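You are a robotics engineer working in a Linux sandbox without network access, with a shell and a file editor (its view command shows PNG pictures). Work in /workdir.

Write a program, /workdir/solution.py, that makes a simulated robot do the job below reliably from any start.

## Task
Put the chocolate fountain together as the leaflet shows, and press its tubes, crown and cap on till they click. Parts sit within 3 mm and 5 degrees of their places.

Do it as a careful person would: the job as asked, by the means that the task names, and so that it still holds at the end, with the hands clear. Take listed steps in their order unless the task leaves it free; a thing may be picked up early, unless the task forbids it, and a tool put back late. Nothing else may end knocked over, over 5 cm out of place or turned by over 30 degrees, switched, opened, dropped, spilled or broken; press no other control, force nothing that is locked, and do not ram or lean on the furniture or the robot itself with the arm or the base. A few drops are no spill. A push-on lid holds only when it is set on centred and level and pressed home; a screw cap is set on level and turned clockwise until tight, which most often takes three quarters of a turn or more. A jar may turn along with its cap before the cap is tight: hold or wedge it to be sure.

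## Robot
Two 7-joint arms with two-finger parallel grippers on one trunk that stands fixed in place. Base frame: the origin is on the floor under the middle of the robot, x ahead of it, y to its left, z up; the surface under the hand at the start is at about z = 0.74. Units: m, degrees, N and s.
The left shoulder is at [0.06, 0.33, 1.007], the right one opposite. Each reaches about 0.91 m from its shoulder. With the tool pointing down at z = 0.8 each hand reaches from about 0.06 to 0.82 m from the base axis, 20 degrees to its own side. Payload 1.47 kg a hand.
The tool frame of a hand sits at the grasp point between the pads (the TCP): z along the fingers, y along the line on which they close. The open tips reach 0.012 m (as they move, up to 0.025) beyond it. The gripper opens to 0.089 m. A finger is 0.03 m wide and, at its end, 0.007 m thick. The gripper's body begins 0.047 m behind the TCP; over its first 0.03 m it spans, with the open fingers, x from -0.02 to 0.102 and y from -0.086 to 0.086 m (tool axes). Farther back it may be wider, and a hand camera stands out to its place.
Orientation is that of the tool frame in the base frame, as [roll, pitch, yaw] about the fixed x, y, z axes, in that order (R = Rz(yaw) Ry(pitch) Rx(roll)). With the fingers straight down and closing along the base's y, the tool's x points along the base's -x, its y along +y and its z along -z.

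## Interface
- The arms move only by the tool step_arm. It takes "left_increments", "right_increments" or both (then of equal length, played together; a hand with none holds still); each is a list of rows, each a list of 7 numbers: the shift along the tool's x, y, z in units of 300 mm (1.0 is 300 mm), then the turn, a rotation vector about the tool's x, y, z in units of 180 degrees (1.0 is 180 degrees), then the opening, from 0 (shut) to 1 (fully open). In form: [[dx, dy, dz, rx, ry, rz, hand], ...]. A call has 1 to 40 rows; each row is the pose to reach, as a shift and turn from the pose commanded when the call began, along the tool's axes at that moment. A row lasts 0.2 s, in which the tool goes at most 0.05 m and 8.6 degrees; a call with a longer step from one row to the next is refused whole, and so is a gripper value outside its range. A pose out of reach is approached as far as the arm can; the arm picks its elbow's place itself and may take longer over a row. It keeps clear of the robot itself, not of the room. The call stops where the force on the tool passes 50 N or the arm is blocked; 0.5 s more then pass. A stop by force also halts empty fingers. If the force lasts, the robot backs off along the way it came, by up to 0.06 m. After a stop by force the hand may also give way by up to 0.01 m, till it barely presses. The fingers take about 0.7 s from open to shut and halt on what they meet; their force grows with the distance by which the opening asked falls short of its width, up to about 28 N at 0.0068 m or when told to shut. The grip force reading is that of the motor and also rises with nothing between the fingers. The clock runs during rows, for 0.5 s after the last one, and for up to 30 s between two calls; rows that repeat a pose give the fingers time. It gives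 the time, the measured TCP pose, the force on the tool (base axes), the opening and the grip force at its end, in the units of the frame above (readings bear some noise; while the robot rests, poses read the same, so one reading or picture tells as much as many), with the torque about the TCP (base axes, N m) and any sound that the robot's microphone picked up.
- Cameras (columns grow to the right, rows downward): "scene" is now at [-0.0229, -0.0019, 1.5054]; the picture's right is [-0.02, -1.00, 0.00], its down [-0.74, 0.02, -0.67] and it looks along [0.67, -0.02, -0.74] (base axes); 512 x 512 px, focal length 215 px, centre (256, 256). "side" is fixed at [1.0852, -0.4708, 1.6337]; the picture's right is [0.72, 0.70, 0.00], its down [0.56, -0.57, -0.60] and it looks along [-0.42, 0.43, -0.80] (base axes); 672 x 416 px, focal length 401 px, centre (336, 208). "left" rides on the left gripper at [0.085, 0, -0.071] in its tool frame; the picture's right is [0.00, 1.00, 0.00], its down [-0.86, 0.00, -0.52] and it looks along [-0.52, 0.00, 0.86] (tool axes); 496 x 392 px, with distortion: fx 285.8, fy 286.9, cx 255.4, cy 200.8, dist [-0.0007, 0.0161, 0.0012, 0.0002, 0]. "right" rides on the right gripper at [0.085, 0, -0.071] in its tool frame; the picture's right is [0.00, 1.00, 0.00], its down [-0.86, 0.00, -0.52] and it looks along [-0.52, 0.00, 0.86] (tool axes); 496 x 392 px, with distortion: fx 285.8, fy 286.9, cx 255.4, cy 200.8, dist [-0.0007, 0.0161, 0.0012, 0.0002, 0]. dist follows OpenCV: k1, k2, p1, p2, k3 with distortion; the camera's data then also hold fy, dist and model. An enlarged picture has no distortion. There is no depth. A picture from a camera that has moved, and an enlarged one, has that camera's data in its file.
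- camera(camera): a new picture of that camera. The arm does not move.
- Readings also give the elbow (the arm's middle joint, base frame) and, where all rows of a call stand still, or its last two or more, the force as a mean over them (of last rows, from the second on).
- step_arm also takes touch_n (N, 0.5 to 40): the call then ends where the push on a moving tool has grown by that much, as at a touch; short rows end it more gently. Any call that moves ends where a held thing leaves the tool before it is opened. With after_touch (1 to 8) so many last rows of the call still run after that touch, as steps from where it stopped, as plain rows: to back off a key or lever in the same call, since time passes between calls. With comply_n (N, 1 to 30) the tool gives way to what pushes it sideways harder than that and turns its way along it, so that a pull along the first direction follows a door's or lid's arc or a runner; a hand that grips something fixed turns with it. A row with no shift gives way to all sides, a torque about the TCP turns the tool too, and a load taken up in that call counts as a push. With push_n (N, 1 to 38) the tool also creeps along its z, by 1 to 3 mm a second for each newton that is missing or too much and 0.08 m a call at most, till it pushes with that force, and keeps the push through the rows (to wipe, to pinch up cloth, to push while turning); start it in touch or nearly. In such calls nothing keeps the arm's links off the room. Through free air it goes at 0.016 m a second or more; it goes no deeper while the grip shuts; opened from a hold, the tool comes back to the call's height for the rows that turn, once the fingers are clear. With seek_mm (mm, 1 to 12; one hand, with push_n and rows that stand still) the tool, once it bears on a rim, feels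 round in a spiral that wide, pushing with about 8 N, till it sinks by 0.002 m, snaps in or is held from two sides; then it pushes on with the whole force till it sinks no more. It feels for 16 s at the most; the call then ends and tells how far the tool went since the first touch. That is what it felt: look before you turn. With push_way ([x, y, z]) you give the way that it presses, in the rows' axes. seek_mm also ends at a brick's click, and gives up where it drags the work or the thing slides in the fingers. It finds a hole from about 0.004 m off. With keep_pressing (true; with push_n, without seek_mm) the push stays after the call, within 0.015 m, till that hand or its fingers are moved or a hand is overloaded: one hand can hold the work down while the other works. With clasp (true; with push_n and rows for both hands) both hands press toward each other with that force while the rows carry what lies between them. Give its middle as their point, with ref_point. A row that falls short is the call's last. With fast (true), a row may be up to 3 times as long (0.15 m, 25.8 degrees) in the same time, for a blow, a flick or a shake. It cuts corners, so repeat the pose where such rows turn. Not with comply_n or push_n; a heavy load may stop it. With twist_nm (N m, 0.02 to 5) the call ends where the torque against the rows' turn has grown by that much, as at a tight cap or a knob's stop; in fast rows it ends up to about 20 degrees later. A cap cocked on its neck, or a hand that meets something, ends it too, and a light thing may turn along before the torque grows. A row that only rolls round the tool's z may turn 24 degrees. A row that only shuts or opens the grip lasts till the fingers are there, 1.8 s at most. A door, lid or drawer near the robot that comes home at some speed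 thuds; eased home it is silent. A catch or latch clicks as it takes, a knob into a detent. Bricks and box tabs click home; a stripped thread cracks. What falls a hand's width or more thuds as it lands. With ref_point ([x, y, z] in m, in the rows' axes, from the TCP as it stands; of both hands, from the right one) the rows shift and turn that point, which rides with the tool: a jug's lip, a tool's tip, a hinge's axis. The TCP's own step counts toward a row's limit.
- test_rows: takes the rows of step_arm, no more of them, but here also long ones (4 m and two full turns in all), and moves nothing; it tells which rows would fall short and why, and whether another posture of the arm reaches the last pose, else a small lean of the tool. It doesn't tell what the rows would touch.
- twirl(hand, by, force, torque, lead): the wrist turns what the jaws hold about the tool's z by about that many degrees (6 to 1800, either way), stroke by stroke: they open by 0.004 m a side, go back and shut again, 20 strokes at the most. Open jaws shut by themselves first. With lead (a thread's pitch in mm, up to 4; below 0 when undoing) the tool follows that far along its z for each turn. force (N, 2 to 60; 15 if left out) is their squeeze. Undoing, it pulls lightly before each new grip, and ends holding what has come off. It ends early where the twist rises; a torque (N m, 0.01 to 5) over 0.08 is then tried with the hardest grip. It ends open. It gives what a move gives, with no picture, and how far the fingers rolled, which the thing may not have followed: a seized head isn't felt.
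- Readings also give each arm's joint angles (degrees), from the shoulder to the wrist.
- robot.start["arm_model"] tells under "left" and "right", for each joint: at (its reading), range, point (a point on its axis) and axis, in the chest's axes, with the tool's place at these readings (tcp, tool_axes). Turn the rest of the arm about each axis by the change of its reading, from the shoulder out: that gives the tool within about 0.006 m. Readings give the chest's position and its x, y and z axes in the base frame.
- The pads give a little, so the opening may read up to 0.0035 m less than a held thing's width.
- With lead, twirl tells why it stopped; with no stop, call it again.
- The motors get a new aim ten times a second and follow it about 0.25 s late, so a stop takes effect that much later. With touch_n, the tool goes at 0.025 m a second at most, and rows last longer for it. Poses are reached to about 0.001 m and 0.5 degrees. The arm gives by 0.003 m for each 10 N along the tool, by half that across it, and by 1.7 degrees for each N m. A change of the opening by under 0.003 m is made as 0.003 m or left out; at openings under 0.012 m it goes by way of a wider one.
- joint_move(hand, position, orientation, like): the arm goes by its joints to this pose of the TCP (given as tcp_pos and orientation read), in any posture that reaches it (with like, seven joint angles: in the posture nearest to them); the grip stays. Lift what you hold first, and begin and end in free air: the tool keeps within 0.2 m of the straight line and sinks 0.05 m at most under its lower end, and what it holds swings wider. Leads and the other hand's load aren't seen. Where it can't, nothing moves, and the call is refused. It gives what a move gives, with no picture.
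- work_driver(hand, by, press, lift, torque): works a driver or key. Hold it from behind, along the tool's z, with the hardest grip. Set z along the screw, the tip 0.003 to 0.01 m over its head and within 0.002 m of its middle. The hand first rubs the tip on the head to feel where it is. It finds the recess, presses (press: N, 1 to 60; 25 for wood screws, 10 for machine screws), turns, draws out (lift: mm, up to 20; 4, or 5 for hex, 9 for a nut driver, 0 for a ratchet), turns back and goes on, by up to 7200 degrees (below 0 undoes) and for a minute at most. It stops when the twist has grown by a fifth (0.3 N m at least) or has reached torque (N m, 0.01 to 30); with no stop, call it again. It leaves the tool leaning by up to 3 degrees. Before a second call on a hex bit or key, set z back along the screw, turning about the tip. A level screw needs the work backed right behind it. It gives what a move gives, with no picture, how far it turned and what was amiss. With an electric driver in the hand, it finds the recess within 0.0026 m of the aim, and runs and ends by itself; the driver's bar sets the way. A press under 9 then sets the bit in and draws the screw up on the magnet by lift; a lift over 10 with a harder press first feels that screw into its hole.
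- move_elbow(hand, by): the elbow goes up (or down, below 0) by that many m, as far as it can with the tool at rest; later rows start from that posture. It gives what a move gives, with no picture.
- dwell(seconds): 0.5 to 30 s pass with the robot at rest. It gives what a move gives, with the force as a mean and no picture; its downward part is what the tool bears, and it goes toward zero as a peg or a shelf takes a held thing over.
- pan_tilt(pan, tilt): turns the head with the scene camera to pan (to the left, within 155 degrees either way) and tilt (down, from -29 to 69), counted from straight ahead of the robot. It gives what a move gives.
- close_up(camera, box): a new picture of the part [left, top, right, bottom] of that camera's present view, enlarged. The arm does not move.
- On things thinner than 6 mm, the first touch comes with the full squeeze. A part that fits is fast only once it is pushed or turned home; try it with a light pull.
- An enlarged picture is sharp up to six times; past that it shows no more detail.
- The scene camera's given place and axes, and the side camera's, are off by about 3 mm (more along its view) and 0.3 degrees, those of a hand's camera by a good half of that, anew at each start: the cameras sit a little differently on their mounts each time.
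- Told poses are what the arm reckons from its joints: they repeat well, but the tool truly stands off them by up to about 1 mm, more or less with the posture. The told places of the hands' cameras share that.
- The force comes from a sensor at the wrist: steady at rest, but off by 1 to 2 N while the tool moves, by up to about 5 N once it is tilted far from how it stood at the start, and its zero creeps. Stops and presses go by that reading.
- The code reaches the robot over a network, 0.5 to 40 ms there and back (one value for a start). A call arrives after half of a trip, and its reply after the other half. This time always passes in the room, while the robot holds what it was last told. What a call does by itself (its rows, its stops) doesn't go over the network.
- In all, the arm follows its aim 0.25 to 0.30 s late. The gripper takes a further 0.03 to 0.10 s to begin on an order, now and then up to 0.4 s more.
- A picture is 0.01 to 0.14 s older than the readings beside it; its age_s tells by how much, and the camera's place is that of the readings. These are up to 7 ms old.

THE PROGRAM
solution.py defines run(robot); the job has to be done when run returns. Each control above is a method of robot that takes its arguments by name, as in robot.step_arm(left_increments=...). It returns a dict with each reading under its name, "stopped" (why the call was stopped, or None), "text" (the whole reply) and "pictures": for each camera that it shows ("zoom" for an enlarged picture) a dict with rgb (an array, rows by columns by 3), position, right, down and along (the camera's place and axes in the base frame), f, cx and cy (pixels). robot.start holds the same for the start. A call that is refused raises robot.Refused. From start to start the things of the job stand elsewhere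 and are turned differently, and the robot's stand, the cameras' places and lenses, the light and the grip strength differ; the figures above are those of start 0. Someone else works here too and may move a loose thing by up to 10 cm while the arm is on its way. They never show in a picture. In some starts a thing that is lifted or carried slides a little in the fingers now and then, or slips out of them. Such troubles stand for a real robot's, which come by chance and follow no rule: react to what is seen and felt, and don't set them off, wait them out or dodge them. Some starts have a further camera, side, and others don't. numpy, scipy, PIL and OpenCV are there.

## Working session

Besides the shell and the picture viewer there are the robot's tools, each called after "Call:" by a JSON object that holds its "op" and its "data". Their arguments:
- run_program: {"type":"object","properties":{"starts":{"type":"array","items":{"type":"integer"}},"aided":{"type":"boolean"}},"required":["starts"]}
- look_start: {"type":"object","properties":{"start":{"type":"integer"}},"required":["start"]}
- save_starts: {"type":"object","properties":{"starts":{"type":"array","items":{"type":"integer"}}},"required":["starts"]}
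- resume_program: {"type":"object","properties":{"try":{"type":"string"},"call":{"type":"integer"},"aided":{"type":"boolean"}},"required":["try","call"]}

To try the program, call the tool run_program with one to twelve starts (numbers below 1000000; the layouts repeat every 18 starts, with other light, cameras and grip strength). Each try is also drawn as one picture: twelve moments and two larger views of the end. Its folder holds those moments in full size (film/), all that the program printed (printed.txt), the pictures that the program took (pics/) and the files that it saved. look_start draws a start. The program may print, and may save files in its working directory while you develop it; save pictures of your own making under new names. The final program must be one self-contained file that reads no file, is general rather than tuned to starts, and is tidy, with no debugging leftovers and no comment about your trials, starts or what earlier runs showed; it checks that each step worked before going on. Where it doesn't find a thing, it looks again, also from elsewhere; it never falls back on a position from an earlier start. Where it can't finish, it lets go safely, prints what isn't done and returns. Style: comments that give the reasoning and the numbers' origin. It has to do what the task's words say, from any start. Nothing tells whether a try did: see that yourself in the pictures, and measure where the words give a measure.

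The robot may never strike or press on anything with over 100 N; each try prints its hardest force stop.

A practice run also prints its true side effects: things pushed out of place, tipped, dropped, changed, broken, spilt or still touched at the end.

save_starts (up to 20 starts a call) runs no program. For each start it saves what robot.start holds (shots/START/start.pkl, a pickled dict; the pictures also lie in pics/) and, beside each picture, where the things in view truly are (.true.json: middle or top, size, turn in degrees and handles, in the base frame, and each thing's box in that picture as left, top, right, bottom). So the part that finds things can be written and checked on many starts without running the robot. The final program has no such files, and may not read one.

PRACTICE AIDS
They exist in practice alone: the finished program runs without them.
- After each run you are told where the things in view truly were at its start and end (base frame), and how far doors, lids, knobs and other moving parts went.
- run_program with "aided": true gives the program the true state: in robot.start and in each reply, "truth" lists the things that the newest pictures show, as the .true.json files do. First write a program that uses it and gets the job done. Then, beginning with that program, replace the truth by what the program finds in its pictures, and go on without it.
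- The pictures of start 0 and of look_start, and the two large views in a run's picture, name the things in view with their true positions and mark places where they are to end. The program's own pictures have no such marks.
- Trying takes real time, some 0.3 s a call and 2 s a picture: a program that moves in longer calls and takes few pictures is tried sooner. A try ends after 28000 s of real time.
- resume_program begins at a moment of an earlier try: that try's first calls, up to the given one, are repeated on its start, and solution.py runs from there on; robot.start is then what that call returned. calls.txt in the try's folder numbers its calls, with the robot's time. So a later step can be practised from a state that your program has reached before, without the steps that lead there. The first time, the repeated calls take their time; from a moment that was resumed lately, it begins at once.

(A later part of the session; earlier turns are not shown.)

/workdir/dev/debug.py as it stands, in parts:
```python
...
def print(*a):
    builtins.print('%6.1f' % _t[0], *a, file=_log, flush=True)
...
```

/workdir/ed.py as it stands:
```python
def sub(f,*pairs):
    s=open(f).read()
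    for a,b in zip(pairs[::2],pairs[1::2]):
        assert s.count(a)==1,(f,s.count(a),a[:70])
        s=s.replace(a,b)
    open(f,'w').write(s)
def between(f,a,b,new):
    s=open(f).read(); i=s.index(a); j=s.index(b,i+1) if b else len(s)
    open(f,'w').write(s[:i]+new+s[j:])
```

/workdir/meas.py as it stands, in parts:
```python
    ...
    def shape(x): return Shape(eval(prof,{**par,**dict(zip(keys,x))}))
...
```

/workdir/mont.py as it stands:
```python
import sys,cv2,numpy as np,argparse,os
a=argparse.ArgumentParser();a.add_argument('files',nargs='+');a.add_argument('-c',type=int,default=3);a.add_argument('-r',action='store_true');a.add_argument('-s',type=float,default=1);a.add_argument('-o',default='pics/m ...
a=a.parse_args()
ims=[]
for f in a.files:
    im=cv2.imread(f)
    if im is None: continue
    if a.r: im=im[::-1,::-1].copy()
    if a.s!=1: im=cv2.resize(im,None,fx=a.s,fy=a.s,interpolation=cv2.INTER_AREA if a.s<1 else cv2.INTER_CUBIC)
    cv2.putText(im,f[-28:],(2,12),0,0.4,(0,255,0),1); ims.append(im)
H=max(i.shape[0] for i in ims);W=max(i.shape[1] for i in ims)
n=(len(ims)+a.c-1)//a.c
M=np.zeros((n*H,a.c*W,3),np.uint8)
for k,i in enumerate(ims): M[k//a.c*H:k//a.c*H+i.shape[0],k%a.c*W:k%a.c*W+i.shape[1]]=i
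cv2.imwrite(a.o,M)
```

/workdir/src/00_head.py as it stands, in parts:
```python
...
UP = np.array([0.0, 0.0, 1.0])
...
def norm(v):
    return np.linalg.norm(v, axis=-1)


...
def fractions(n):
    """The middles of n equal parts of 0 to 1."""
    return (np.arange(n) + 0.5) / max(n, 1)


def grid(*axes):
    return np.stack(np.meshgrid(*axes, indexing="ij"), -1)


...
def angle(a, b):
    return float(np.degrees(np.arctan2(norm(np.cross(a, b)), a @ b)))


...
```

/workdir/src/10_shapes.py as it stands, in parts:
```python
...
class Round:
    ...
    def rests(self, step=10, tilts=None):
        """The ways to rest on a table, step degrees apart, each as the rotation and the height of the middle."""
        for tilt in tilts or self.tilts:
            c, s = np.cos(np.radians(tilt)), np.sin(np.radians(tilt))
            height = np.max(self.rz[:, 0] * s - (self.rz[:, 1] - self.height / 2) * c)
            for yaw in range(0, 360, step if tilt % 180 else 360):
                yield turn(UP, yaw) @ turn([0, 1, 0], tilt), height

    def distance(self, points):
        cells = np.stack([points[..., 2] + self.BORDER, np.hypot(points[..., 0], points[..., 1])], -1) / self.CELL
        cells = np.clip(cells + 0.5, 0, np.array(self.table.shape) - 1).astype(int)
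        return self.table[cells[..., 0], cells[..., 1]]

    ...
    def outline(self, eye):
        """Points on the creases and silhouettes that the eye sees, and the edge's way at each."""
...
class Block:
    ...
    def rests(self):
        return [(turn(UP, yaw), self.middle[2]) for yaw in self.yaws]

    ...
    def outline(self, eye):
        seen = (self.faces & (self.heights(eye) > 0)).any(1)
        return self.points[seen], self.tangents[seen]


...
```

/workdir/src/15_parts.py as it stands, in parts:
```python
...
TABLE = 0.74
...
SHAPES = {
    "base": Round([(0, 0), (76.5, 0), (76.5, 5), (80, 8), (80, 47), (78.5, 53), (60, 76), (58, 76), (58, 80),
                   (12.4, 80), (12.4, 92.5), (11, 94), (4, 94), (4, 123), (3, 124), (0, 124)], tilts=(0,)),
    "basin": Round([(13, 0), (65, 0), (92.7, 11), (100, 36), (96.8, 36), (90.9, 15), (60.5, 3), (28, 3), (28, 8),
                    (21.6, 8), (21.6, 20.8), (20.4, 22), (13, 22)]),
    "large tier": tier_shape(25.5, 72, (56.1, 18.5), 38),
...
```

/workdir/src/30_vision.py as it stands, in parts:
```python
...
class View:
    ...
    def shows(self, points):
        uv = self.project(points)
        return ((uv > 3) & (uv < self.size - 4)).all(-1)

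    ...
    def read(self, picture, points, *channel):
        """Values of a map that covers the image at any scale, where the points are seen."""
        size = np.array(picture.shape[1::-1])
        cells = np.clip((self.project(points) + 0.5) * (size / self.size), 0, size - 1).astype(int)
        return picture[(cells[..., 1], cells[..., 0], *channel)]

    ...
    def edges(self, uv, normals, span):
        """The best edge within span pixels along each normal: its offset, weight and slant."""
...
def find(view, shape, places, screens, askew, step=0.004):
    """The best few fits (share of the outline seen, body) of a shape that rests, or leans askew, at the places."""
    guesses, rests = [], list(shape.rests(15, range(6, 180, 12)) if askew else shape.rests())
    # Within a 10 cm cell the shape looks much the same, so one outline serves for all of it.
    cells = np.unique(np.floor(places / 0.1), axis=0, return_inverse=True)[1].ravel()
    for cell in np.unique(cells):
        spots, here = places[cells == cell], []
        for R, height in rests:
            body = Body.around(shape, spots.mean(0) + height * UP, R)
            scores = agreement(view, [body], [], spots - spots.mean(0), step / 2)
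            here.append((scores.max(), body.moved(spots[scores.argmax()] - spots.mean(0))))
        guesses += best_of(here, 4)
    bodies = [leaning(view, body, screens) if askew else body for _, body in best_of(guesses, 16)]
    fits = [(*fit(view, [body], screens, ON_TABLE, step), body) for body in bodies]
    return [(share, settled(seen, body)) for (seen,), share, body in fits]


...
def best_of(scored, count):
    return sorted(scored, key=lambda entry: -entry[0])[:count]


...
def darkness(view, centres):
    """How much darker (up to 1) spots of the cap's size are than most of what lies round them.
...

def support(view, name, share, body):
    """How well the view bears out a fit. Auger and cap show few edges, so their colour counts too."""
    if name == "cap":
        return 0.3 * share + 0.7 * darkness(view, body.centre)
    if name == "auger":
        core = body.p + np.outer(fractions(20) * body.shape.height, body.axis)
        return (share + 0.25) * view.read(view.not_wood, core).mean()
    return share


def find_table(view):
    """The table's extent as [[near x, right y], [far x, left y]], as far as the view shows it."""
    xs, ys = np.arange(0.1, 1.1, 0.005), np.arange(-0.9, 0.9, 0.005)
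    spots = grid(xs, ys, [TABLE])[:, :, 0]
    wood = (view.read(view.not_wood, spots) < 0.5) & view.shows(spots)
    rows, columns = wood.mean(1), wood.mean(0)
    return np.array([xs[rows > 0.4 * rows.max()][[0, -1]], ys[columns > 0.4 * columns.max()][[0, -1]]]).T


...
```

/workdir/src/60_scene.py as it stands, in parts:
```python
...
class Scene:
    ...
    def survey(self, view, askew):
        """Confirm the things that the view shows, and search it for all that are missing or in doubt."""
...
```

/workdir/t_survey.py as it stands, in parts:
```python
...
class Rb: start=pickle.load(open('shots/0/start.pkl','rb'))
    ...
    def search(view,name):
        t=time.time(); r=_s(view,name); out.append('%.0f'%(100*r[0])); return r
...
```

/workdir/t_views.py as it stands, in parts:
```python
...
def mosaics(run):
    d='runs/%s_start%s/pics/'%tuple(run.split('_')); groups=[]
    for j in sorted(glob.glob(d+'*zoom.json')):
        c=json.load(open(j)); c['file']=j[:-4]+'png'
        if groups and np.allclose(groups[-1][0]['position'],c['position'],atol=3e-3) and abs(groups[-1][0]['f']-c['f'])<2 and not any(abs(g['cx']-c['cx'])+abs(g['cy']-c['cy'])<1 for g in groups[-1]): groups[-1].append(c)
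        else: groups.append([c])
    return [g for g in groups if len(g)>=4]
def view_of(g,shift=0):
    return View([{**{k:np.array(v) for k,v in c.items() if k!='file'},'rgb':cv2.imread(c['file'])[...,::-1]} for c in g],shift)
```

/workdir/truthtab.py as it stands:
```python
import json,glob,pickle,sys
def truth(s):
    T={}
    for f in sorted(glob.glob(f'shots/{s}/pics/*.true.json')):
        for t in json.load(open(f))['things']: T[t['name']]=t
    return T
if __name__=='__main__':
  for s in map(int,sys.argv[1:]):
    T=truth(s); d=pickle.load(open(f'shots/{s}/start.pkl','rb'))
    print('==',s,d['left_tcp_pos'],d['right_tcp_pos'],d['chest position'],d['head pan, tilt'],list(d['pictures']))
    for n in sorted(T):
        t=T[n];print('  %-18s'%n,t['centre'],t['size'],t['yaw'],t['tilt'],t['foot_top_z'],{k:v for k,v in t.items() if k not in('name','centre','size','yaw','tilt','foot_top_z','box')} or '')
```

```bash
cd /workdir && cat build.sh ed.py dev/debug.py dev/drop.py t_drop.py t_views.py t_state.py t_survey.py dev/lib.py; ls runs | tail -30
```

```text
#!/bin/sh
cd /workdir; if [ "$1" = final ]; then cat src/*.py > solution.py; else cat src/*.py dev/debug.py $1 > solution.py; fi; python3 -m py_compile solution.py && wc -l solution.py
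def sub(f,*pairs):
    s=open(f).read()
    for a,b in zip(pairs[::2],pairs[1::2]):
        assert s.count(a)==1,(f,s.count(a),a[:70])
        s=s.replace(a,b)
    open(f,'w').write(s)
def between(f,a,b,new):
    s=open(f).read(); i=s.index(a); j=s.index(b,i+1) if b else len(s)
    open(f,'w').write(s[:i]+new+s[j:])


# ---- development wrapper (not part of the final program) ----
import pickle, traceback, sys, time, builtins
np.set_printoptions(precision=2, suppress=True, linewidth=170)
KEEP = True; _log = None; _n = [0]; _t = [0.]
def print(*a):
    builtins.print('%6.1f' % _t[0], *a, file=_log, flush=True)
def _f(v, k=1): return '[' + ' '.join('%.*f' % (k, x) for x in v) + ']'
def _draw(view, before, after, screens, tag):
    sc = 2 if view.size[0] < 600 else 1
    im = cv2.resize(np.clip(view.image[..., ::-1], 0, 255).astype(np.uint8), None, fx=sc, fy=sc, interpolation=cv2.INTER_CUBIC)
    if after:
        P, _ = visible_outline(view, after, screens)
        for p in view.project(P): cv2.circle(im, tuple(np.round(((p + .5) * sc - .5) * 16).astype(int)), 16 * sc, (0, 255, 0), -1, cv2.LINE_AA, 4)
    if view.axes[1, 2] > 0: im = im[::-1, ::-1]
    _n[0] += 1
    if view.size[0] < 600 and KEEP: pickle.dump((view.image.astype(np.float16), view.eye, view.axes, view.f, view.centre, [(_name(b), b.p, b.R) for b in before], [(_name(b), b.p, b.R) for b in after], [(s.centres, s.radii) if isinstance(s, Balls) else (_name(s), s.p, s.R) for s in screens]), open('v%03d.pkl' % _n[0], 'wb'))
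    cv2.imwrite('v%03d_%s.jpg' % (_n[0], tag), im); return _n[0]
def _name(b): return next((n for n, s in SHAPES.items() if s is b.shape), 'x').replace(' ', '')
_locate = locate; _last = [0, 0, 0]
def locate(view, bodies, screens, leeway, *a, **k):
    r = _locate(view, bodies, screens, leeway, *a, **k); f = sys._getframe(1)
    while f.f_code.co_name.startswith('<'): f = f.f_back
    who = f.f_code.co_name
    n = 0 if view.size[0] > 600 or (who == 'measure' and view is _last[0] and _name(bodies[0]) == _last[1] and r[1] < _last[2] + .03) else _draw(view, bodies, r[0], screens, who + '_' + _name(bodies[0]))
    if n: _last[:] = view, _name(bodies[0]), r[1]
    if n or view.size[0] > 600: print('  v%d %s %s share %.2f n %d shift %s turn %.1f' % (n, who, _name(bodies[0]), r[1], len(visible_outline(view, r[0], screens)[0]), _f((r[0][0].centre - bodies[0].centre) * 1000), angle(r[0][0].axis, bodies[0].axis)))
    return r
_survey = Scene.survey
def _sv(self, view, *a, **k):
    r = _survey(self, view, *a, **k); print('  v%d survey; missing' % _draw(view, 0, list(self.things.values()), [], 'survey'), [n for n in SHAPES if n not in self.things]); return r
Scene.survey = _sv
class _Robot:
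    def __init__(s, r): s._r = r; s.start = r.start; s.Refused = r.Refused; s.n = 0
    def __getattr__(s, name):
        def call(**k):
            s.n += 1
            try: r = getattr(s._r, name)(**k)
            except s.Refused as e: print('#%d !! REFUSED' % s.n, name, _f(k.get('like', []), 0), e); raise
            if 'time' in r and name not in ('camera', 'close_up'):
                _t[0] = r['time']; h = k.get('hand') or ('left' if 'left_increments' in k else 'right')
                pickle.dump((s.n, name, h, k, r[h + '_joint angles'], r[h + '_tcp_pos'], r[h + '_orientation'], r['stopped']), open('calls.pkl', 'ab'))
                extra = [l for l in r['text'].split('\n') if l and not l.startswith(('left_', 'right_', 'left joints', 'right joints', 'time', 'chest', 'head', 'hardest press'))]
                d = _f(np.array(k[h + '_increments'][-1][:3]) * 300) if name == 'step_arm' else ('dq %.0f' % np.abs(np.array(k['like']) - r[h + '_joint angles']).max() if 'like' in k else '')
                print('#%d' % s.n, name[:5], h[0], d, {a: b for a, b in k.items() if a in ('touch_n', 'push_n', 'seek_mm', 'comply_n')} or '', 'p', _f(np.array(r[h + '_tcp_pos']) * 1000), 'F', _f(r[h + '_ft_force']), 'w %.1f' % (r[h + '_width'] * 1000), _f(r[h + '_joint angles'], 0) if name != 'step_arm' else '', ' | '.join(extra).replace('the force on the tool changed by as much as was asked; the commanded pose is now the pose reached','touch')[:330])
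            return r
        return call
def _wrap(name):
    f = getattr(Job, name, None)
    if f is None: return
    def g(self, *a, **k):
        print('==', name, *[x for x in a if isinstance(x, str)], *['lean %.0f' % np.degrees(np.arctan2(x.held.axis[0], -x.held.axis[2])) for x in a if isinstance(x, Grasp)])
        pickle.dump((name, self.robot.n, {n: (b.p, b.R) for n, b in self.scene.things.items()}, self.scene.table, list(self.scene.fitted), dict(self.scene.offsets), [(x.q, x.width, x.load, x.held and (x.held.p, x.held.R)) for x in self.arms]), open('states.pkl', 'ab'))
        try: return f(self, *a, **k)
        except Setback as e: print('!! SETBACK in', name, e); raise
    setattr(Job, name, g)
for _m in ('pick', 'put', 'set_down', 'press', 'look_around', 'let_go', 'press_down', 'put_back', 'get_bearings'): _wrap(_m)
_run = run
def run(robot):
    global _log
    _log = open('log.txt', 'w'); _n[0] = 0; t0 = time.process_time()
    try: _run(_Robot(robot))
    except Exception: print(traceback.format_exc()); builtins.print(traceback.format_exc()[-120:])
    L = open('log.txt').read().split('\n')
    builtins.print('t %.0f cpu %.0f clicks %d seeks %d' % (_t[0], time.process_time() - t0, sum('snap' in l and '#' in l for l in L), sum('seek_mm' in l for l in L)), '; '.join(l[7:90].replace('SETBACK in ', '') if 'leant' not in l else l[7:12] + l[l.index('leant') - 14:] for l in L if ('!!' in l and 'REFUSED joint' not in l and not l.endswith(' D')) or 'Not done' in l or 'Stopped:' in l or 'together' in l or 'leant' in l)[:500])

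# experiment: drop parts once on their way
DROP = set(SEATS) - {'auger'}
_swing = Arm.swing; _dropped = set(); _job = []
_init = Job.__init__
def _in(self, r): _init(self, r); _job[:] = [self]
Job.__init__ = _in
def _sw(self, q):
    if self.load in DROP - _dropped:
        for share in (0.8, 0.5, 0.3, 0.1, 0):
            at = self.q + (q - self.q) * share
            if norm((self.kinematics.frames(at)[0][0, -1] - _job[0].scene.things['base'].p)[:2]) > 0.12 + SHAPES[self.load].size: break
        _dropped.add(self.load); print('== DROP', self.load)
        if share: _swing(self, at)
        self.glide(opening=min(self.width + 0.03, FULL_OPENING), rest=2); self.glide(opening=0, rest=3)
        raise Setback('D')
    _swing(self, q)
Arm.swing = _sw
_run0 = _run
def _run(robot):
    _dropped.clear(); _run0(robot)
exec(open('t_views.py').read())
TRUE={'027_216':('medium tube',[0.67, 0.033, 0.766]),'027_217':('medium tube',[0.759, 0.257, 0.766]),'027_218':('large tier',[0.698, -0.047, 0.771]),'027_219':('basin',[0.751, 0.127, 0.781]),'027_220':('medium tube',[0.765, -0.044, 0.766]),'027_221':('medium tube',[0.629, -0.073, 0.766]),'026_219':('auger',[0.598, -0.206, 0.787]),'026_217':('auger',[0.606, -0.092, 0.749])}
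def rd(f):
    f=open(f,'rb'); out=[]
    while True:
        try: out.append(pickle.load(f))
        except EOFError: return out
for run in ARGS:
    name,true=TRUE[run]; s=[x for x in states(run) if x[0]=='pick'][-1]; M=mosaics(run); C=rd('runs/%s_start%s/calls.pkl'%tuple(run.split('_')))
    k=max([i for i in range(len(M)-4) if len(M[i])==8 and all(len(m)==4 for m in M[i+1:i+5])] or [len(M)-1]) if run!='027_217' else len(M)-1
    for i,g in enumerate(M[k:k+5]):
        job,S=job_at(s); S.fitted=[n for n in S.fitted if n!=name]; S.things.pop(name,0); S.things.pop('medium tube',0); S.shares={n:1 for n in S.things}
        v=view_of(g,s[5]['scene'] if len(g)==8 else 0)
        for a in job.arms:
            a.q=np.r_[PARK,0]; a.width=.0888
            for c in C:
                if c[2]==a.hand and norm(np.array(c[5])+Rotation.from_euler('xyz',c[6],degrees=True).apply([.085,0,-.071])-v.eye)<.004: a.q=np.array(c[4])
        t=time.time(); S.survey(v,True); b=S.things.get(name)
        print(run,i,name,b and '%.2f err %s tilt %.0f'%(S.shares[name],((b.centre-true)*1000).round(),angle(b.axis,UP)),'doubt',[(n,round(S.shares[n],2) if n in S.things else None) for n in S.doubtful()],'%.0fs'%(time.time()-t),flush=True)
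        cv2.imwrite('pics/d_%s_%d.jpg'%(run,i),draw(v,list(S.things.values())))
exec(open('t_state.py').read())
def mosaics(run):
    d='runs/%s_start%s/pics/'%tuple(run.split('_')); groups=[]
    for j in sorted(glob.glob(d+'*zoom.json')):
        c=json.load(open(j)); c['file']=j[:-4]+'png'
        if groups and np.allclose(groups[-1][0]['position'],c['position'],atol=3e-3) and abs(groups[-1][0]['f']-c['f'])<2 and not any(abs(g['cx']-c['cx'])+abs(g['cy']-c['cy'])<1 for g in groups[-1]): groups[-1].append(c)
        else: groups.append([c])
    return [g for g in groups if len(g)>=4]
def view_of(g,shift=0):
    return View([{**{k:np.array(v) for k,v in c.items() if k!='file'},'rgb':cv2.imread(c['file'])[...,::-1]} for c in g],shift)
import sys; ARGS=sys.argv[1:]; sys.argv=['x']
exec(open('t_plan.py').read().split("if __name__=='__main__':\n  for")[0])
def states(run):
    f=open('runs/%s_start%s/states.pkl'%tuple(run.split('_')),'rb'); out=[]
    while True:
        try: out.append(pickle.load(f))
        except EOFError: return out
def job_at(s):
    job=Job(Rb); S=job.scene; S.table=s[3]; S.wall=S.table[0,1]-.14; S.fitted=s[4]
    S.things={k:Body(SHAPES.get(k,LEAFLET),*v) for k,v in s[2].items()}
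    for a,(q,w,l,h) in zip(job.arms,s[6]):
        a.q,a.width,a.load=q,w,l; a.held=h and Body(SHAPES[l],*h); o,x=a.kinematics.frames(q); a.p,a.R=o[0,-1],x[0,-1]
    return job,S
import os
os.environ['OMP_NUM_THREADS']=os.environ['OPENBLAS_NUM_THREADS']='1'
exec(open('dev/lib.py').read())
from truthtab import truth
class Rb: start=pickle.load(open('shots/0/start.pkl','rb'))
def parked():
    arms=[Arm(Rb,h) for h in HANDS]
    for a in arms:
        a.q=np.r_[PARK,-140.]; o,R=a.kinematics.frames(a.q); a.p,a.R=o[0,-1],R[0,-1]
    return arms
def pic(f):
    d=json.load(open(f[:-4]+'.json')); d={k:np.array(v) if isinstance(v,list) else v for k,v in d.items()}; d['rgb']=cv2.imread(f)[...,::-1]; return d
def tiles_of(folder):
    if os.path.exists(folder+'/survey.pkl'):
        _,tiles,T=pickle.load(open(folder+'/survey.pkl','rb')); return [t for _,t in tiles],T
    fs=sorted(glob.glob(folder+'/pics/*.png')); i=[k for k,f in enumerate(fs) if 'scene' in f][1]
    P=[pic(f) for f in fs[i+1:i+13]]; return [p for p in P if abs(p['f']-P[0]['f'])<1],truth(int(folder.split('start')[1])%18)
if __name__=='__main__':
  for folder in sys.argv[1:]:
    tiles,T=tiles_of(folder); t0=time.time(); v=View(tiles); S=Scene(Rb,parked())
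    S.table=find_table(v); S.things['leaflet']=find_leaflet(v)
    out=[]; _s=S.search
    def search(view,name):
        t=time.time(); r=_s(view,name); out.append('%.0f'%(100*r[0])); return r
    S.search=search
    S.survey(v); e0=(S.things['base'].centre-T['fountain base']['centre'])*1000
    for n in SHAPES:
        t=T.get(TN.get(n,n) if n!='stand' else 'auger')
        if n not in S.things: out.append('NO '+n)
        elif t and norm(((S.things[n].centre-t['centre'])*1000-e0)[:2])>5: out.append('BAD %s %s'%(n,((S.things[n].centre-t['centre'])*1000-e0).round()))
    st=int(folder.split('start')[1]); print(st,'%.0fs'%(time.time()-t0),' '.join(out),flush=True)
    pickle.dump(({k:(b.p-e0*[1,1,0]/1000,b.R) for k,b in S.things.items()},S.table),open('pics/found_%d.pkl'%st,'wb'))
    cv2.imwrite('pics/s_%d.jpg'%st,draw(v,list(S.things.values())))
import glob,pickle,sys,time,json
for _f in sorted(glob.glob('/workdir/src/*.py')): exec(compile(open(_f).read(),_f,'exec'))
np.set_printoptions(precision=3,suppress=True,linewidth=170)
TN={'base':'fountain base','basin':'fountain basin','long tube':'long tower tube','medium tube':'medium tower tube','short tube':'short tower tube','cap':'auger cap'}
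def draw(view,bodies,screens=(),scale=1,im=None,col=(0,255,0)):
    if im is None: im=cv2.resize(np.clip(view.image[...,::-1],0,255).astype(np.uint8),None,fx=scale,fy=scale,interpolation=cv2.INTER_CUBIC)
    if bodies:
        P,_=visible_outline(view,bodies,screens)
        for p in view.project(P): cv2.circle(im,tuple(np.round(((p+.5)*scale-.5)*16).astype(int)),12,col,-1,cv2.LINE_AA,4)
    return im
def load(f):
    im,eye,axes,ff,c,bef,aft,scr=pickle.load(open(f,'rb')); v=View.__new__(View); v.image=im.astype(np.float32); v.eye,v.axes,v.f,v.centre=eye,axes,ff,c; v.size=np.array(im.shape[1::-1]); v.line_maps={}; v.unexplained=np.ones(im.shape[:2],np.uint8)
    mk=lambda L:[Balls(*x) if len(x)==2 else Body({k.replace(' ',''):s for k,s in SHAPES.items()}.get(x[0],LEAFLET),*x[1:]) for x in L]
    return v,mk(bef),mk(aft),mk(scr)
019_start205
019_start206
019_start207
019_start208
019_start209
020_start199
021_start199
022_start199
023_start209
024_start209
025_start204
025_start206
025_start208
025_start210
025_start211
025_start212
025_start213
025_start214
025_start215
026_start216
026_start217
026_start218
026_start219
027_start216
027_start217
027_start218
027_start219
027_start220
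027_start221
028_start217
```

```bash
cd /workdir && cat > e_.py <<'EOF'
from ed import *
sub('src/10_shapes.py','''    def distance(self, points):
        cells = np.stack(''','''    def leanings(self):
        """The further ways in which it may lie after a fall: on another of its edges, or on a neighbour."""
        flat = [tilt for tilt in self.tilts if tilt % 180] or self.tilts
        return self.rests(15, [tilt + by for tilt in flat for by in (-24, -11, 11, 24) if 0 < tilt + by < 180])

    def distance(self, points):
        cells = np.stack(''')
sub('src/30_vision.py','list(shape.rests(15, range(6, 180, 12)) if askew else shape.rests())','list(shape.leanings() if askew else shape.rests())')
EOF
python3 e_.py; export OMP_NUM_THREADS=1 OPENBLAS_NUM_THREADS=1; (python3 t_drop.py 027_216 027_217 027_218 026_219 > /tmp/a.txt 2>&1 &  python3 t_drop.py 027_219 027_220 027_221 026_217 > /tmp/b.txt 2>&1; wait); cat /tmp/a.txt /tmp/b.txt
```

```text
027_216 0 medium tube 0.47 err [-282. -343.    4.] tilt 117 doubt [('medium tube', np.float64(0.47))] 25s
027_216 1 medium tube 0.52 err [196.  59.   0.] tilt 103 doubt [] 7s
027_216 2 medium tube 0.53 err [ 0. -1. -0.] tilt 85 doubt [] 7s
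027_216 3 medium tube 0.56 err [-1. -1.  0.] tilt 83 doubt [] 8s
027_216 4 medium tube 0.67 err [ 1. -2. -0.] tilt 84 doubt [] 10s
027_217 0 medium tube 0.55 err [ 0. -1.  0.] tilt 90 doubt [] 8s
027_218 0 large tier 0.89 err [2. 0. 0.] tilt 10 doubt [('stand', np.float64(0.51))] 40s
027_218 1 large tier 0.85 err [ 1. -2. -0.] tilt 10 doubt [('medium tube', np.float64(0.46))] 12s
027_218 2 large tier 0.88 err [ 0. -1.  0.] tilt 10 doubt [] 11s
027_218 3 large tier None doubt [('large tier', None)] 7s
027_218 4 large tier 0.91 err [ 1. -2.  0.] tilt 10 doubt [] 7s
026_219 0 auger None doubt [('auger', None)] 19s
026_219 1 auger 0.66 err [156.  67.  10.] tilt 63 doubt [] 6s
026_219 2 auger None doubt [('auger', None)] 8s
026_219 3 auger None doubt [('auger', None)] 5s
026_219 4 auger 0.48 err [53. 26.  4.] tilt 67 doubt [('auger', np.float64(0.48))] 15s
027_219 0 basin 0.92 err [ 2. -0. -2.] tilt 20 doubt [('medium tube', np.float64(0.47))] 62s
027_219 1 basin None doubt [('basin', None)] 18s
027_219 2 basin 0.80 err [-1. -1. -2.] tilt 19 doubt [('medium tube', None)] 22s
027_219 3 basin 0.90 err [-1.  2. -2.] tilt 20 doubt [] 17s
027_219 4 basin None doubt [('basin', None), ('medium tube', np.float64(0.5))] 17s
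027_220 0 medium tube 0.62 err [-0. -0. -0.] tilt 83 doubt [] 23s
027_220 1 medium tube 0.49 err [-2. -2. -0.] tilt 86 doubt [('medium tube', np.float64(0.49))] 8s
027_220 2 medium tube 0.49 err [ 45. 239.   0.] tilt 95 doubt [('medium tube', np.float64(0.49))] 9s
027_220 3 medium tube 0.54 err [-0. -3. -0.] tilt 84 doubt [] 8s
027_220 4 medium tube 0.70 err [ 0. -3.  0.] tilt 83 doubt [] 7s
027_221 0 medium tube 0.56 err [ 45. 144.   0.] tilt 99 doubt [] 6s
026_217 0 auger None doubt [('auger', None)] 28s
026_217 1 auger 0.53 err [223. 287.  34.] tilt 112 doubt [] 10s
026_217 2 auger 0.96 err [-5. -2. -1.] tilt 90 doubt [] 9s
026_217 3 auger 0.54 err [-243.  679.   43.] tilt 117 doubt [] 9s
026_217 4 auger 0.87 err [-5. -2. -1.] tilt 90 doubt [('medium tube', np.float64(0.47))] 9s
```

```bash
cd /workdir && python3 mont.py -c 2 -s 0.8 pics/d_027_216_1.jpg pics/d_026_219_1.jpg pics/d_026_217_1.jpg pics/d_026_217_3.jpg && cp pics/m.png pics/m1.png && python3 -c "
import cv2
a=cv2.imread('pics/d_027_221_0.jpg'); print(a.shape); cv2.imwrite('pics/m2.png',a[:,300:1750])"
```

```text
(776, 986, 3)
```

View /workdir/pics/m1.png

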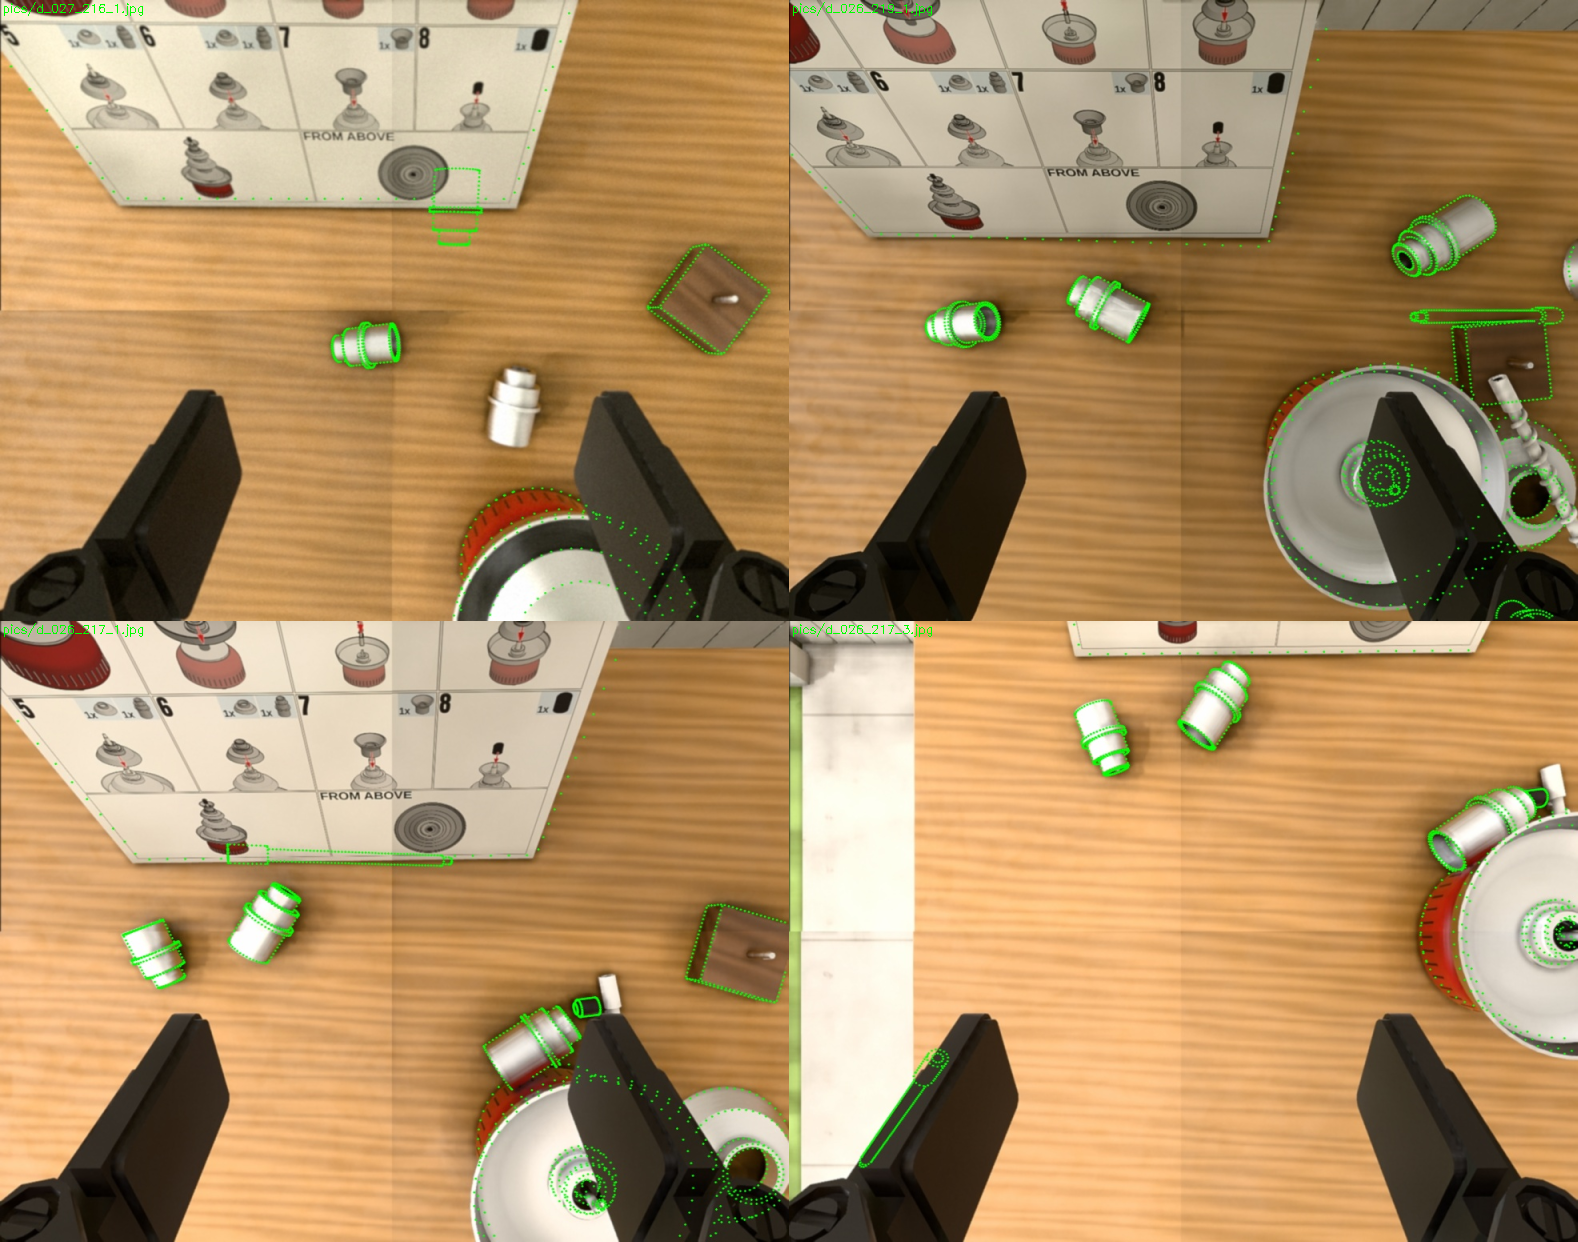

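View /workdir/pics/m2.png

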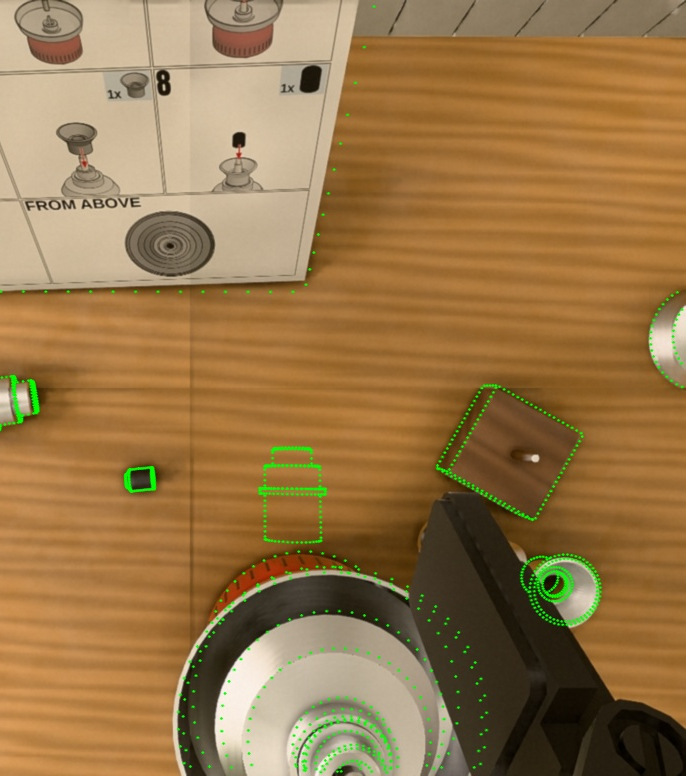

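```bash
cd /workdir && cat > t_hue.py <<'EOF'
exec(open('t_views.py').read())
for run in ARGS:
    M=mosaics(run)
    for g in M[:1]+M[-4:]:
        v=view_of(g); hue = np.log(v.image + 4) @ np.array([[1, 0], [-1, 1], [0, -1]], np.float32)
        spots = grid(np.arange(0.28, 0.95, 0.01), np.arange(-0.5, 0.5, 0.01), [TABLE]).reshape(-1, 3)
        h=v.read(hue, spots[v.shows(spots)]); q=np.quantile(h,.8,0); m=np.median(h[norm(h-q)<.3],0)
        print(run,len(g),np.median(h,0),q,m,'%.2f'%(norm(h-m)<.3).mean())
EOF
python3 t_hue.py 027_216 027_221 026_219 027_220
```

```text
027_216 8 [0.355 0.596] [0.377 0.7  ] [0.36  0.621] 0.77
027_216 4 [0.279 0.492] [0.305 0.594] [0.288 0.527] 0.78
027_216 4 [0.31  0.571] [0.33  0.651] [0.316 0.594] 0.82
027_216 4 [0.284 0.505] [0.301 0.574] [0.287 0.518] 0.86
027_216 4 [0.31  0.561] [0.328 0.644] [0.314 0.579] 0.80
027_221 8 [0.376 0.673] [0.402 0.82 ] [0.384 0.724] 0.73
027_221 4 [0.325 0.648] [0.344 0.757] [0.33  0.677] 0.80
027_221 4 [0.338 0.574] [0.361 0.669] [0.344 0.598] 0.81
027_221 8 [0.375 0.662] [0.399 0.802] [0.38  0.695] 0.79
027_221 4 [0.336 0.576] [0.367 0.713] [0.351 0.639] 0.73
026_219 8 [0.309 0.634] [0.337 0.809] [0.318 0.702] 0.72
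026_219 4 [0.293 0.527] [0.331 0.705] [0.316 0.623] 0.64
026_219 4 [0.277 0.557] [0.306 0.701] [0.294 0.632] 0.64
026_219 4 [0.3   0.543] [0.326 0.652] [0.305 0.564] 0.79
026_219 4 [0.281 0.572] [0.308 0.696] [0.29 0.61] 0.72
027_220 8 [0.387 0.683] [0.409 0.794] [0.392 0.714] 0.75
027_220 4 [0.356 0.567] [0.393 0.74 ] [0.372 0.647] 0.74
027_220 4 [0.362 0.633] [0.386 0.75 ] [0.368 0.659] 0.84
027_220 4 [0.357 0.568] [0.386 0.682] [0.365 0.599] 0.79
027_220 4 [0.363 0.626] [0.386 0.728] [0.367 0.644] 0.85
```

```bash
cd /workdir && cat > t_d2.py <<'EOF'
src=open('t_drop.py').read()
exec(src.split('for run in ARGS')[0])
_find=find
def find(view,shape,places,screens,askew):
    r=_find(view,shape,places,screens,askew)
    if shape is SHAPES[name]:
      print('places',len(places),'nearest %.0f'%(1000*norm((places-true)[:,:2]).min(initial=9)))
      for s,b in best_of(r,5):
        P=b.outline(view.eye)[0]
        print('   %.2f'%s,((b.centre-true)*1000).round(),'tilt %.0f nw %.2f unexp %.2f'%(angle(b.axis,UP),view.read(view.not_wood,P).mean(),view.read(view.unexplained,P).mean()))
    return r
exec('for run in ARGS'+src.split('for run in ARGS')[1])
EOF
export OMP_NUM_THREADS=1 OPENBLAS_NUM_THREADS=1; (python3 t_d2.py 027_216 > /tmp/a.txt 2>&1 &  python3 t_d2.py 027_221 027_220 > /tmp/b.txt 2>&1; wait); cat /tmp/a.txt /tmp/b.txt
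```

```text
places 13739 nearest 11
   0.35 [217.  28.   0.] tilt 90 nw 0.89 unexp 0.35
   0.31 [ 88. 606.   0.] tilt 90 nw 0.77 unexp 1.00
   0.27 [167. 597.   0.] tilt 90 nw 0.56 unexp 1.00
   0.26 [257. 602.   0.] tilt 90 nw 0.60 unexp 1.00
   0.24 [ 48. 605.   0.] tilt 90 nw 0.78 unexp 1.00
places 13739 nearest 11
   0.47 [-282. -343.    4.] tilt 117 nw 0.07 unexp 0.94
   0.34 [-275. -619.   10.] tilt 62 nw 0.11 unexp 1.00
   0.30 [ 413. -628.    0.] tilt 90 nw 0.55 unexp 1.00
   0.30 [-400.  561.    3.] tilt 115 nw 0.25 unexp 1.00
   0.27 [-394.  567.   -0.] tilt 85 nw 0.22 unexp 1.00
027_216 0 medium tube 0.47 err [-282. -343.    4.] tilt 117 doubt [('medium tube', np.float64(0.47))] 27s
places 2041 nearest 1
   0.41 [ 57. 118.   0.] tilt 90 nw 0.24 unexp 0.77
   0.38 [-4.  0.  0.] tilt 90 nw 0.64 unexp 1.00
   0.37 [-4.  0.  0.] tilt 90 nw 0.64 unexp 1.00
   0.34 [-4. -5.  0.] tilt 90 nw 0.70 unexp 1.00
   0.34 [31. -4.  0.] tilt 90 nw 0.20 unexp 1.00
places 2041 nearest 1
   0.52 [196.  59.   0.] tilt 103 nw 0.35 unexp 0.83
   0.51 [202. 359.   0.] tilt 104 nw 0.47 unexp 0.83
   0.48 [-1. -1. -0.] tilt 84 nw 0.63 unexp 1.00
   0.46 [198. 240.   0.] tilt 103 nw 0.29 unexp 0.83
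   0.41 [196.  70.   0.] tilt 104 nw 0.39 unexp 0.83
027_216 1 medium tube 0.52 err [196.  59.   0.] tilt 103 doubt [] 7s
places 1831 nearest 1
   0.34 [-1.  4.  0.] tilt 90 nw 0.49 unexp 1.00
   0.33 [-1.  5.  0.] tilt 90 nw 0.49 unexp 1.00
   0.32 [  93. -394.    0.] tilt 90 nw 0.11 unexp 0.92
   0.32 [ 32. -13.   0.] tilt 90 nw 0.19 unexp 1.00
   0.31 [-1. -0.  0.] tilt 90 nw 0.57 unexp 1.00
places 1831 nearest 1
   0.53 [ 0. -1. -0.] tilt 85 nw 0.55 unexp 1.00
   0.52 [ 0. -1. -0.] tilt 85 nw 0.55 unexp 1.00
   0.47 [202.  95.   0.] tilt 104 nw 0.47 unexp 0.83
   0.47 [203. 190.   0.] tilt 104 nw 0.48 unexp 0.82
   0.46 [197.  24.   0.] tilt 103 nw 0.28 unexp 0.83
027_216 2 medium tube 0.53 err [ 0. -1. -0.] tilt 85 doubt [] 8s
places 2835 nearest 1
   0.40 [-162.  550.    0.] tilt 90 nw 0.00 unexp 1.00
   0.36 [-90. 561.   0.] tilt 90 nw 0.02 unexp 1.00
   0.35 [-122.  566.    0.] tilt 90 nw 0.12 unexp 1.00
   0.33 [-162.  568.    0.] tilt 90 nw 0.12 unexp 1.00
   0.32 [-4. -0.  0.] tilt 90 nw 0.74 unexp 1.00
places 2835 nearest 1
   0.56 [-1. -1.  0.] tilt 83 nw 0.63 unexp 1.00
   0.43 [126. 559.   5.] tilt 120 nw 0.09 unexp 1.00
   0.43 [-384.  466.    3.] tilt 78 nw 0.14 unexp 1.00
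   0.35 [1. 1. 4.] tilt 76 nw 0.57 unexp 1.00
   0.33 [43. -2.  2.] tilt 111 nw 0.33 unexp 1.00
027_216 3 medium tube 0.56 err [-1. -1.  0.] tilt 83 doubt [] 10s
places 3507 nearest 1
   0.47 [-179. -633.    0.] tilt 90 nw 0.09 unexp 1.00
   0.41 [ -92. -633.    0.] tilt 90 nw 0.09 unexp 1.00
   0.33 [-1. -2.  0.] tilt 90 nw 0.62 unexp 1.00
   0.30 [-1. -4.  0.] tilt 90 nw 0.64 unexp 1.00
   0.29 [-135. -633.    0.] tilt 90 nw 0.12 unexp 1.00
places 3507 nearest 1
   0.67 [ 1. -2. -0.] tilt 84 nw 0.71 unexp 1.00
   0.66 [ 1. -2. -0.] tilt 84 nw 0.70 unexp 1.00
   0.63 [ 1. -2. -0.] tilt 84 nw 0.70 unexp 1.00
   0.47 [-243. -570.    1.] tilt 107 nw 0.34 unexp 1.00
   0.35 [ 0. -2.  0.] tilt 96 nw 0.70 unexp 1.00
027_216 4 medium tube 0.67 err [ 1. -2. -0.] tilt 84 doubt [] 10s
places 1975 nearest 31
   0.37 [110.  39.   0.] tilt 90 nw 0.17 unexp 1.00
   0.36 [201. 448.   0.] tilt 90 nw 0.15 unexp 0.88
   0.33 [202. 503.   0.] tilt 90 nw 0.21 unexp 0.87
   0.32 [203. 502.   0.] tilt 90 nw 0.22 unexp 0.87
   0.32 [202. 457.   0.] tilt 90 nw 0.17 unexp 0.87
places 1975 nearest 31
   0.56 [ 45. 144.   0.] tilt 99 nw 0.13 unexp 1.00
   0.53 [207. 431.   0.] tilt 100 nw 0.29 unexp 0.81
   0.42 [204. 489.   0.] tilt 101 nw 0.33 unexp 0.82
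   0.42 [209. 361.   0.] tilt 100 nw 0.37 unexp 0.69
   0.41 [201. 466.   2.] tilt 80 nw 0.52 unexp 0.59
027_221 0 medium tube 0.56 err [ 45. 144.   0.] tilt 99 doubt [] 7s
places 13681 nearest 1
   0.36 [234. 724.   0.] tilt 90 nw 0.74 unexp 0.80
   0.32 [ 281. -511.    0.] tilt 90 nw 0.77 unexp 1.00
   0.32 [140. 726.   0.] tilt 90 nw 0.59 unexp 1.00
   0.32 [134. 723.   0.] tilt 90 nw 0.57 unexp 1.00
   0.30 [-4.  1.  0.] tilt 90 nw 0.87 unexp 0.70
places 13681 nearest 1
   0.62 [-0. -0. -0.] tilt 83 nw 0.80 unexp 0.72
   0.41 [-370.  676.   10.] tilt 63 nw 0.08 unexp 1.00
   0.35 [-396.  683.    3.] tilt 115 nw 0.07 unexp 1.00
   0.31 [-516.  445.    9.] tilt 66 nw 0.13 unexp 1.00
   0.30 [-374. -500.    4.] tilt 119 nw 0.08 unexp 1.00
027_220 0 medium tube 0.62 err [-0. -0. -0.] tilt 83 doubt [] 24s
places 2781 nearest 1
   0.37 [ 42. 233.   0.] tilt 90 nw 0.14 unexp 0.90
   0.37 [ 43. 234.   0.] tilt 90 nw 0.14 unexp 0.91
   0.36 [-2. -3.  0.] tilt 90 nw 0.71 unexp 1.00
   0.36 [-2. -3.  0.] tilt 90 nw 0.71 unexp 1.00
   0.33 [ 35. 235.   0.] tilt 90 nw 0.11 unexp 0.91
places 2781 nearest 1
   0.49 [-2. -2. -0.] tilt 86 nw 0.73 unexp 1.00
   0.47 [ 58. 382.   0.] tilt 96 nw 0.31 unexp 0.76
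   0.42 [ 68. 499.   0.] tilt 96 nw 0.30 unexp 0.60
   0.39 [ 42. 235.  -0.] tilt 89 nw 0.15 unexp 0.90
   0.33 [ 12. -21.   0.] tilt 101 nw 0.77 unexp 0.93
027_220 1 medium tube 0.49 err [-2. -2. -0.] tilt 86 doubt [('medium tube', np.float64(0.49))] 9s
places 2391 nearest 1
   0.39 [ 46. 241.   0.] tilt 90 nw 0.21 unexp 0.85
   0.38 [-1. -4.  0.] tilt 90 nw 0.62 unexp 1.00
   0.37 [ 45. 246.   0.] tilt 90 nw 0.22 unexp 0.81
   0.34 [ 42. 219.   0.] tilt 90 nw 0.14 unexp 0.91
   0.34 [ 43. 227.   0.] tilt 90 nw 0.41 unexp 0.64
places 2391 nearest 1
   0.49 [ 45. 239.   0.] tilt 95 nw 0.22 unexp 0.82
   0.41 [120. -77.   5.] tilt 74 nw 0.16 unexp 0.84
   0.40 [ 258. -126.    4.] tilt 117 nw 0.11 unexp 1.00
   0.39 [ 249. -328.    4.] tilt 117 nw 0.11 unexp 1.00
   0.38 [ 244. -264.   11.] tilt 59 nw 0.26 unexp 1.00
027_220 2 medium tube 0.49 err [ 45. 239.   0.] tilt 95 doubt [('medium tube', np.float64(0.49))] 9s
places 2471 nearest 11
   0.41 [-197.  188.    0.] tilt 90 nw 0.17 unexp 0.95
   0.39 [-185.  692.    0.] tilt 90 nw 0.10 unexp 1.00
   0.38 [-223.  187.    0.] tilt 90 nw 0.16 unexp 1.00
   0.33 [-219.  188.    0.] tilt 90 nw 0.23 unexp 0.98
   0.31 [-218.  692.    0.] tilt 90 nw 0.10 unexp 1.00
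places 2471 nearest 11
   0.54 [-0. -3. -0.] tilt 84 nw 0.74 unexp 0.97
   0.54 [-0. -3. -0.] tilt 84 nw 0.75 unexp 0.97
   0.40 [ 45. 686.   9.] tilt 65 nw 0.15 unexp 1.00
   0.40 [ 33. 238.   5.] tilt 120 nw 0.31 unexp 0.78
   0.38 [ 34. 246.   5.] tilt 120 nw 0.34 unexp 0.70
027_220 3 medium tube 0.54 err [-0. -3. -0.] tilt 84 doubt [] 9s
places 2369 nearest 1
   0.38 [-207.  -67.    0.] tilt 90 nw 0.12 unexp 1.00
   0.38 [-256. -515.    0.] tilt 90 nw 0.11 unexp 1.00
   0.37 [-1. -5.  0.] tilt 90 nw 0.72 unexp 1.00
   0.36 [-0. -4.  0.] tilt 90 nw 0.68 unexp 1.00
   0.36 [-236. -514.    0.] tilt 90 nw 0.12 unexp 1.00
places 2369 nearest 1
   0.70 [ 0. -3.  0.] tilt 83 nw 0.61 unexp 1.00
   0.69 [ 0. -3. -0.] tilt 83 nw 0.61 unexp 1.00
   0.44 [-314. -514.    0.] tilt 95 nw 0.09 unexp 1.00
   0.41 [-343. -505.    2.] tilt 108 nw 0.09 unexp 1.00
   0.35 [ -74. -509.    3.] tilt 116 nw 0.11 unexp 1.00
027_220 4 medium tube 0.70 err [ 0. -3.  0.] tilt 83 doubt [] 6s
```

```bash
cd /workdir && cat > e_.py <<'EOF'
from ed import *
between('src/30_vision.py','def support(','def find_table','''def support(view, name, share, body):
    """How well the view bears out a fit, by its edges and its colour. Auger and cap show few edges."""
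    if name == "cap":
        return 0.3 * share + 0.7 * darkness(view, body.centre)
    if name == "auger":
        core = body.p + np.outer(fractions(20) * body.shape.height, body.axis)
        return (share + 0.25) * view.read(view.not_wood, core).mean()
    # A part's outline has wood on one side at most; one that is matched to the grain has it on both.
    return share if name == "stand" else share * min(2 * view.read(view.not_wood, body.outline(view.eye)[0]).mean(), 1)


''')
sub('t_survey.py','''    def search(view,name):
        t=time.time(); r=_s(view,name); out.append('%.0f'%(100*r[0])); return r''','''    def search(view,name,a):
        t=time.time(); r=_s(view,name,a); out.append('%.0f/%.0f'%(100*r[0],r[1] and 100*view.read(view.not_wood, r[1].outline(view.eye)[0]).mean() or 0)); return r''','S.survey(v);','S.survey(v,False);')
EOF
python3 e_.py; cat par.sh; ls -d runs/*/ | wc -l; ls runs | cut -d_ -f1 | sort | uniq -c | tr '\n' ' '; ls runs/*/survey.pkl | wc -l; df -h . | tail -1
```

```text
export OMP_NUM_THREADS=1 OPENBLAS_NUM_THREADS=1
python3 $1 108 110 112 114 116 118 120 122 124 > /tmp/a.txt 2>&1 &
python3 $1 109 111 113 115 117 119 121 123 125 > /tmp/b.txt 2>&1; wait; cat /tmp/a.txt /tmp/b.txt
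76
      1 002       1 003       1 004       1 006       9 007       9 008       1 009       1 010       1 011       4 012       1 013       1 014       1 015       4 016       1 017       6 018       8 019       1 020       1 021       1 022       1 023       1 024       9 025       4 026       6 027       1 028 18
/dev/vda        252G  9.0G   73G  12% /
```

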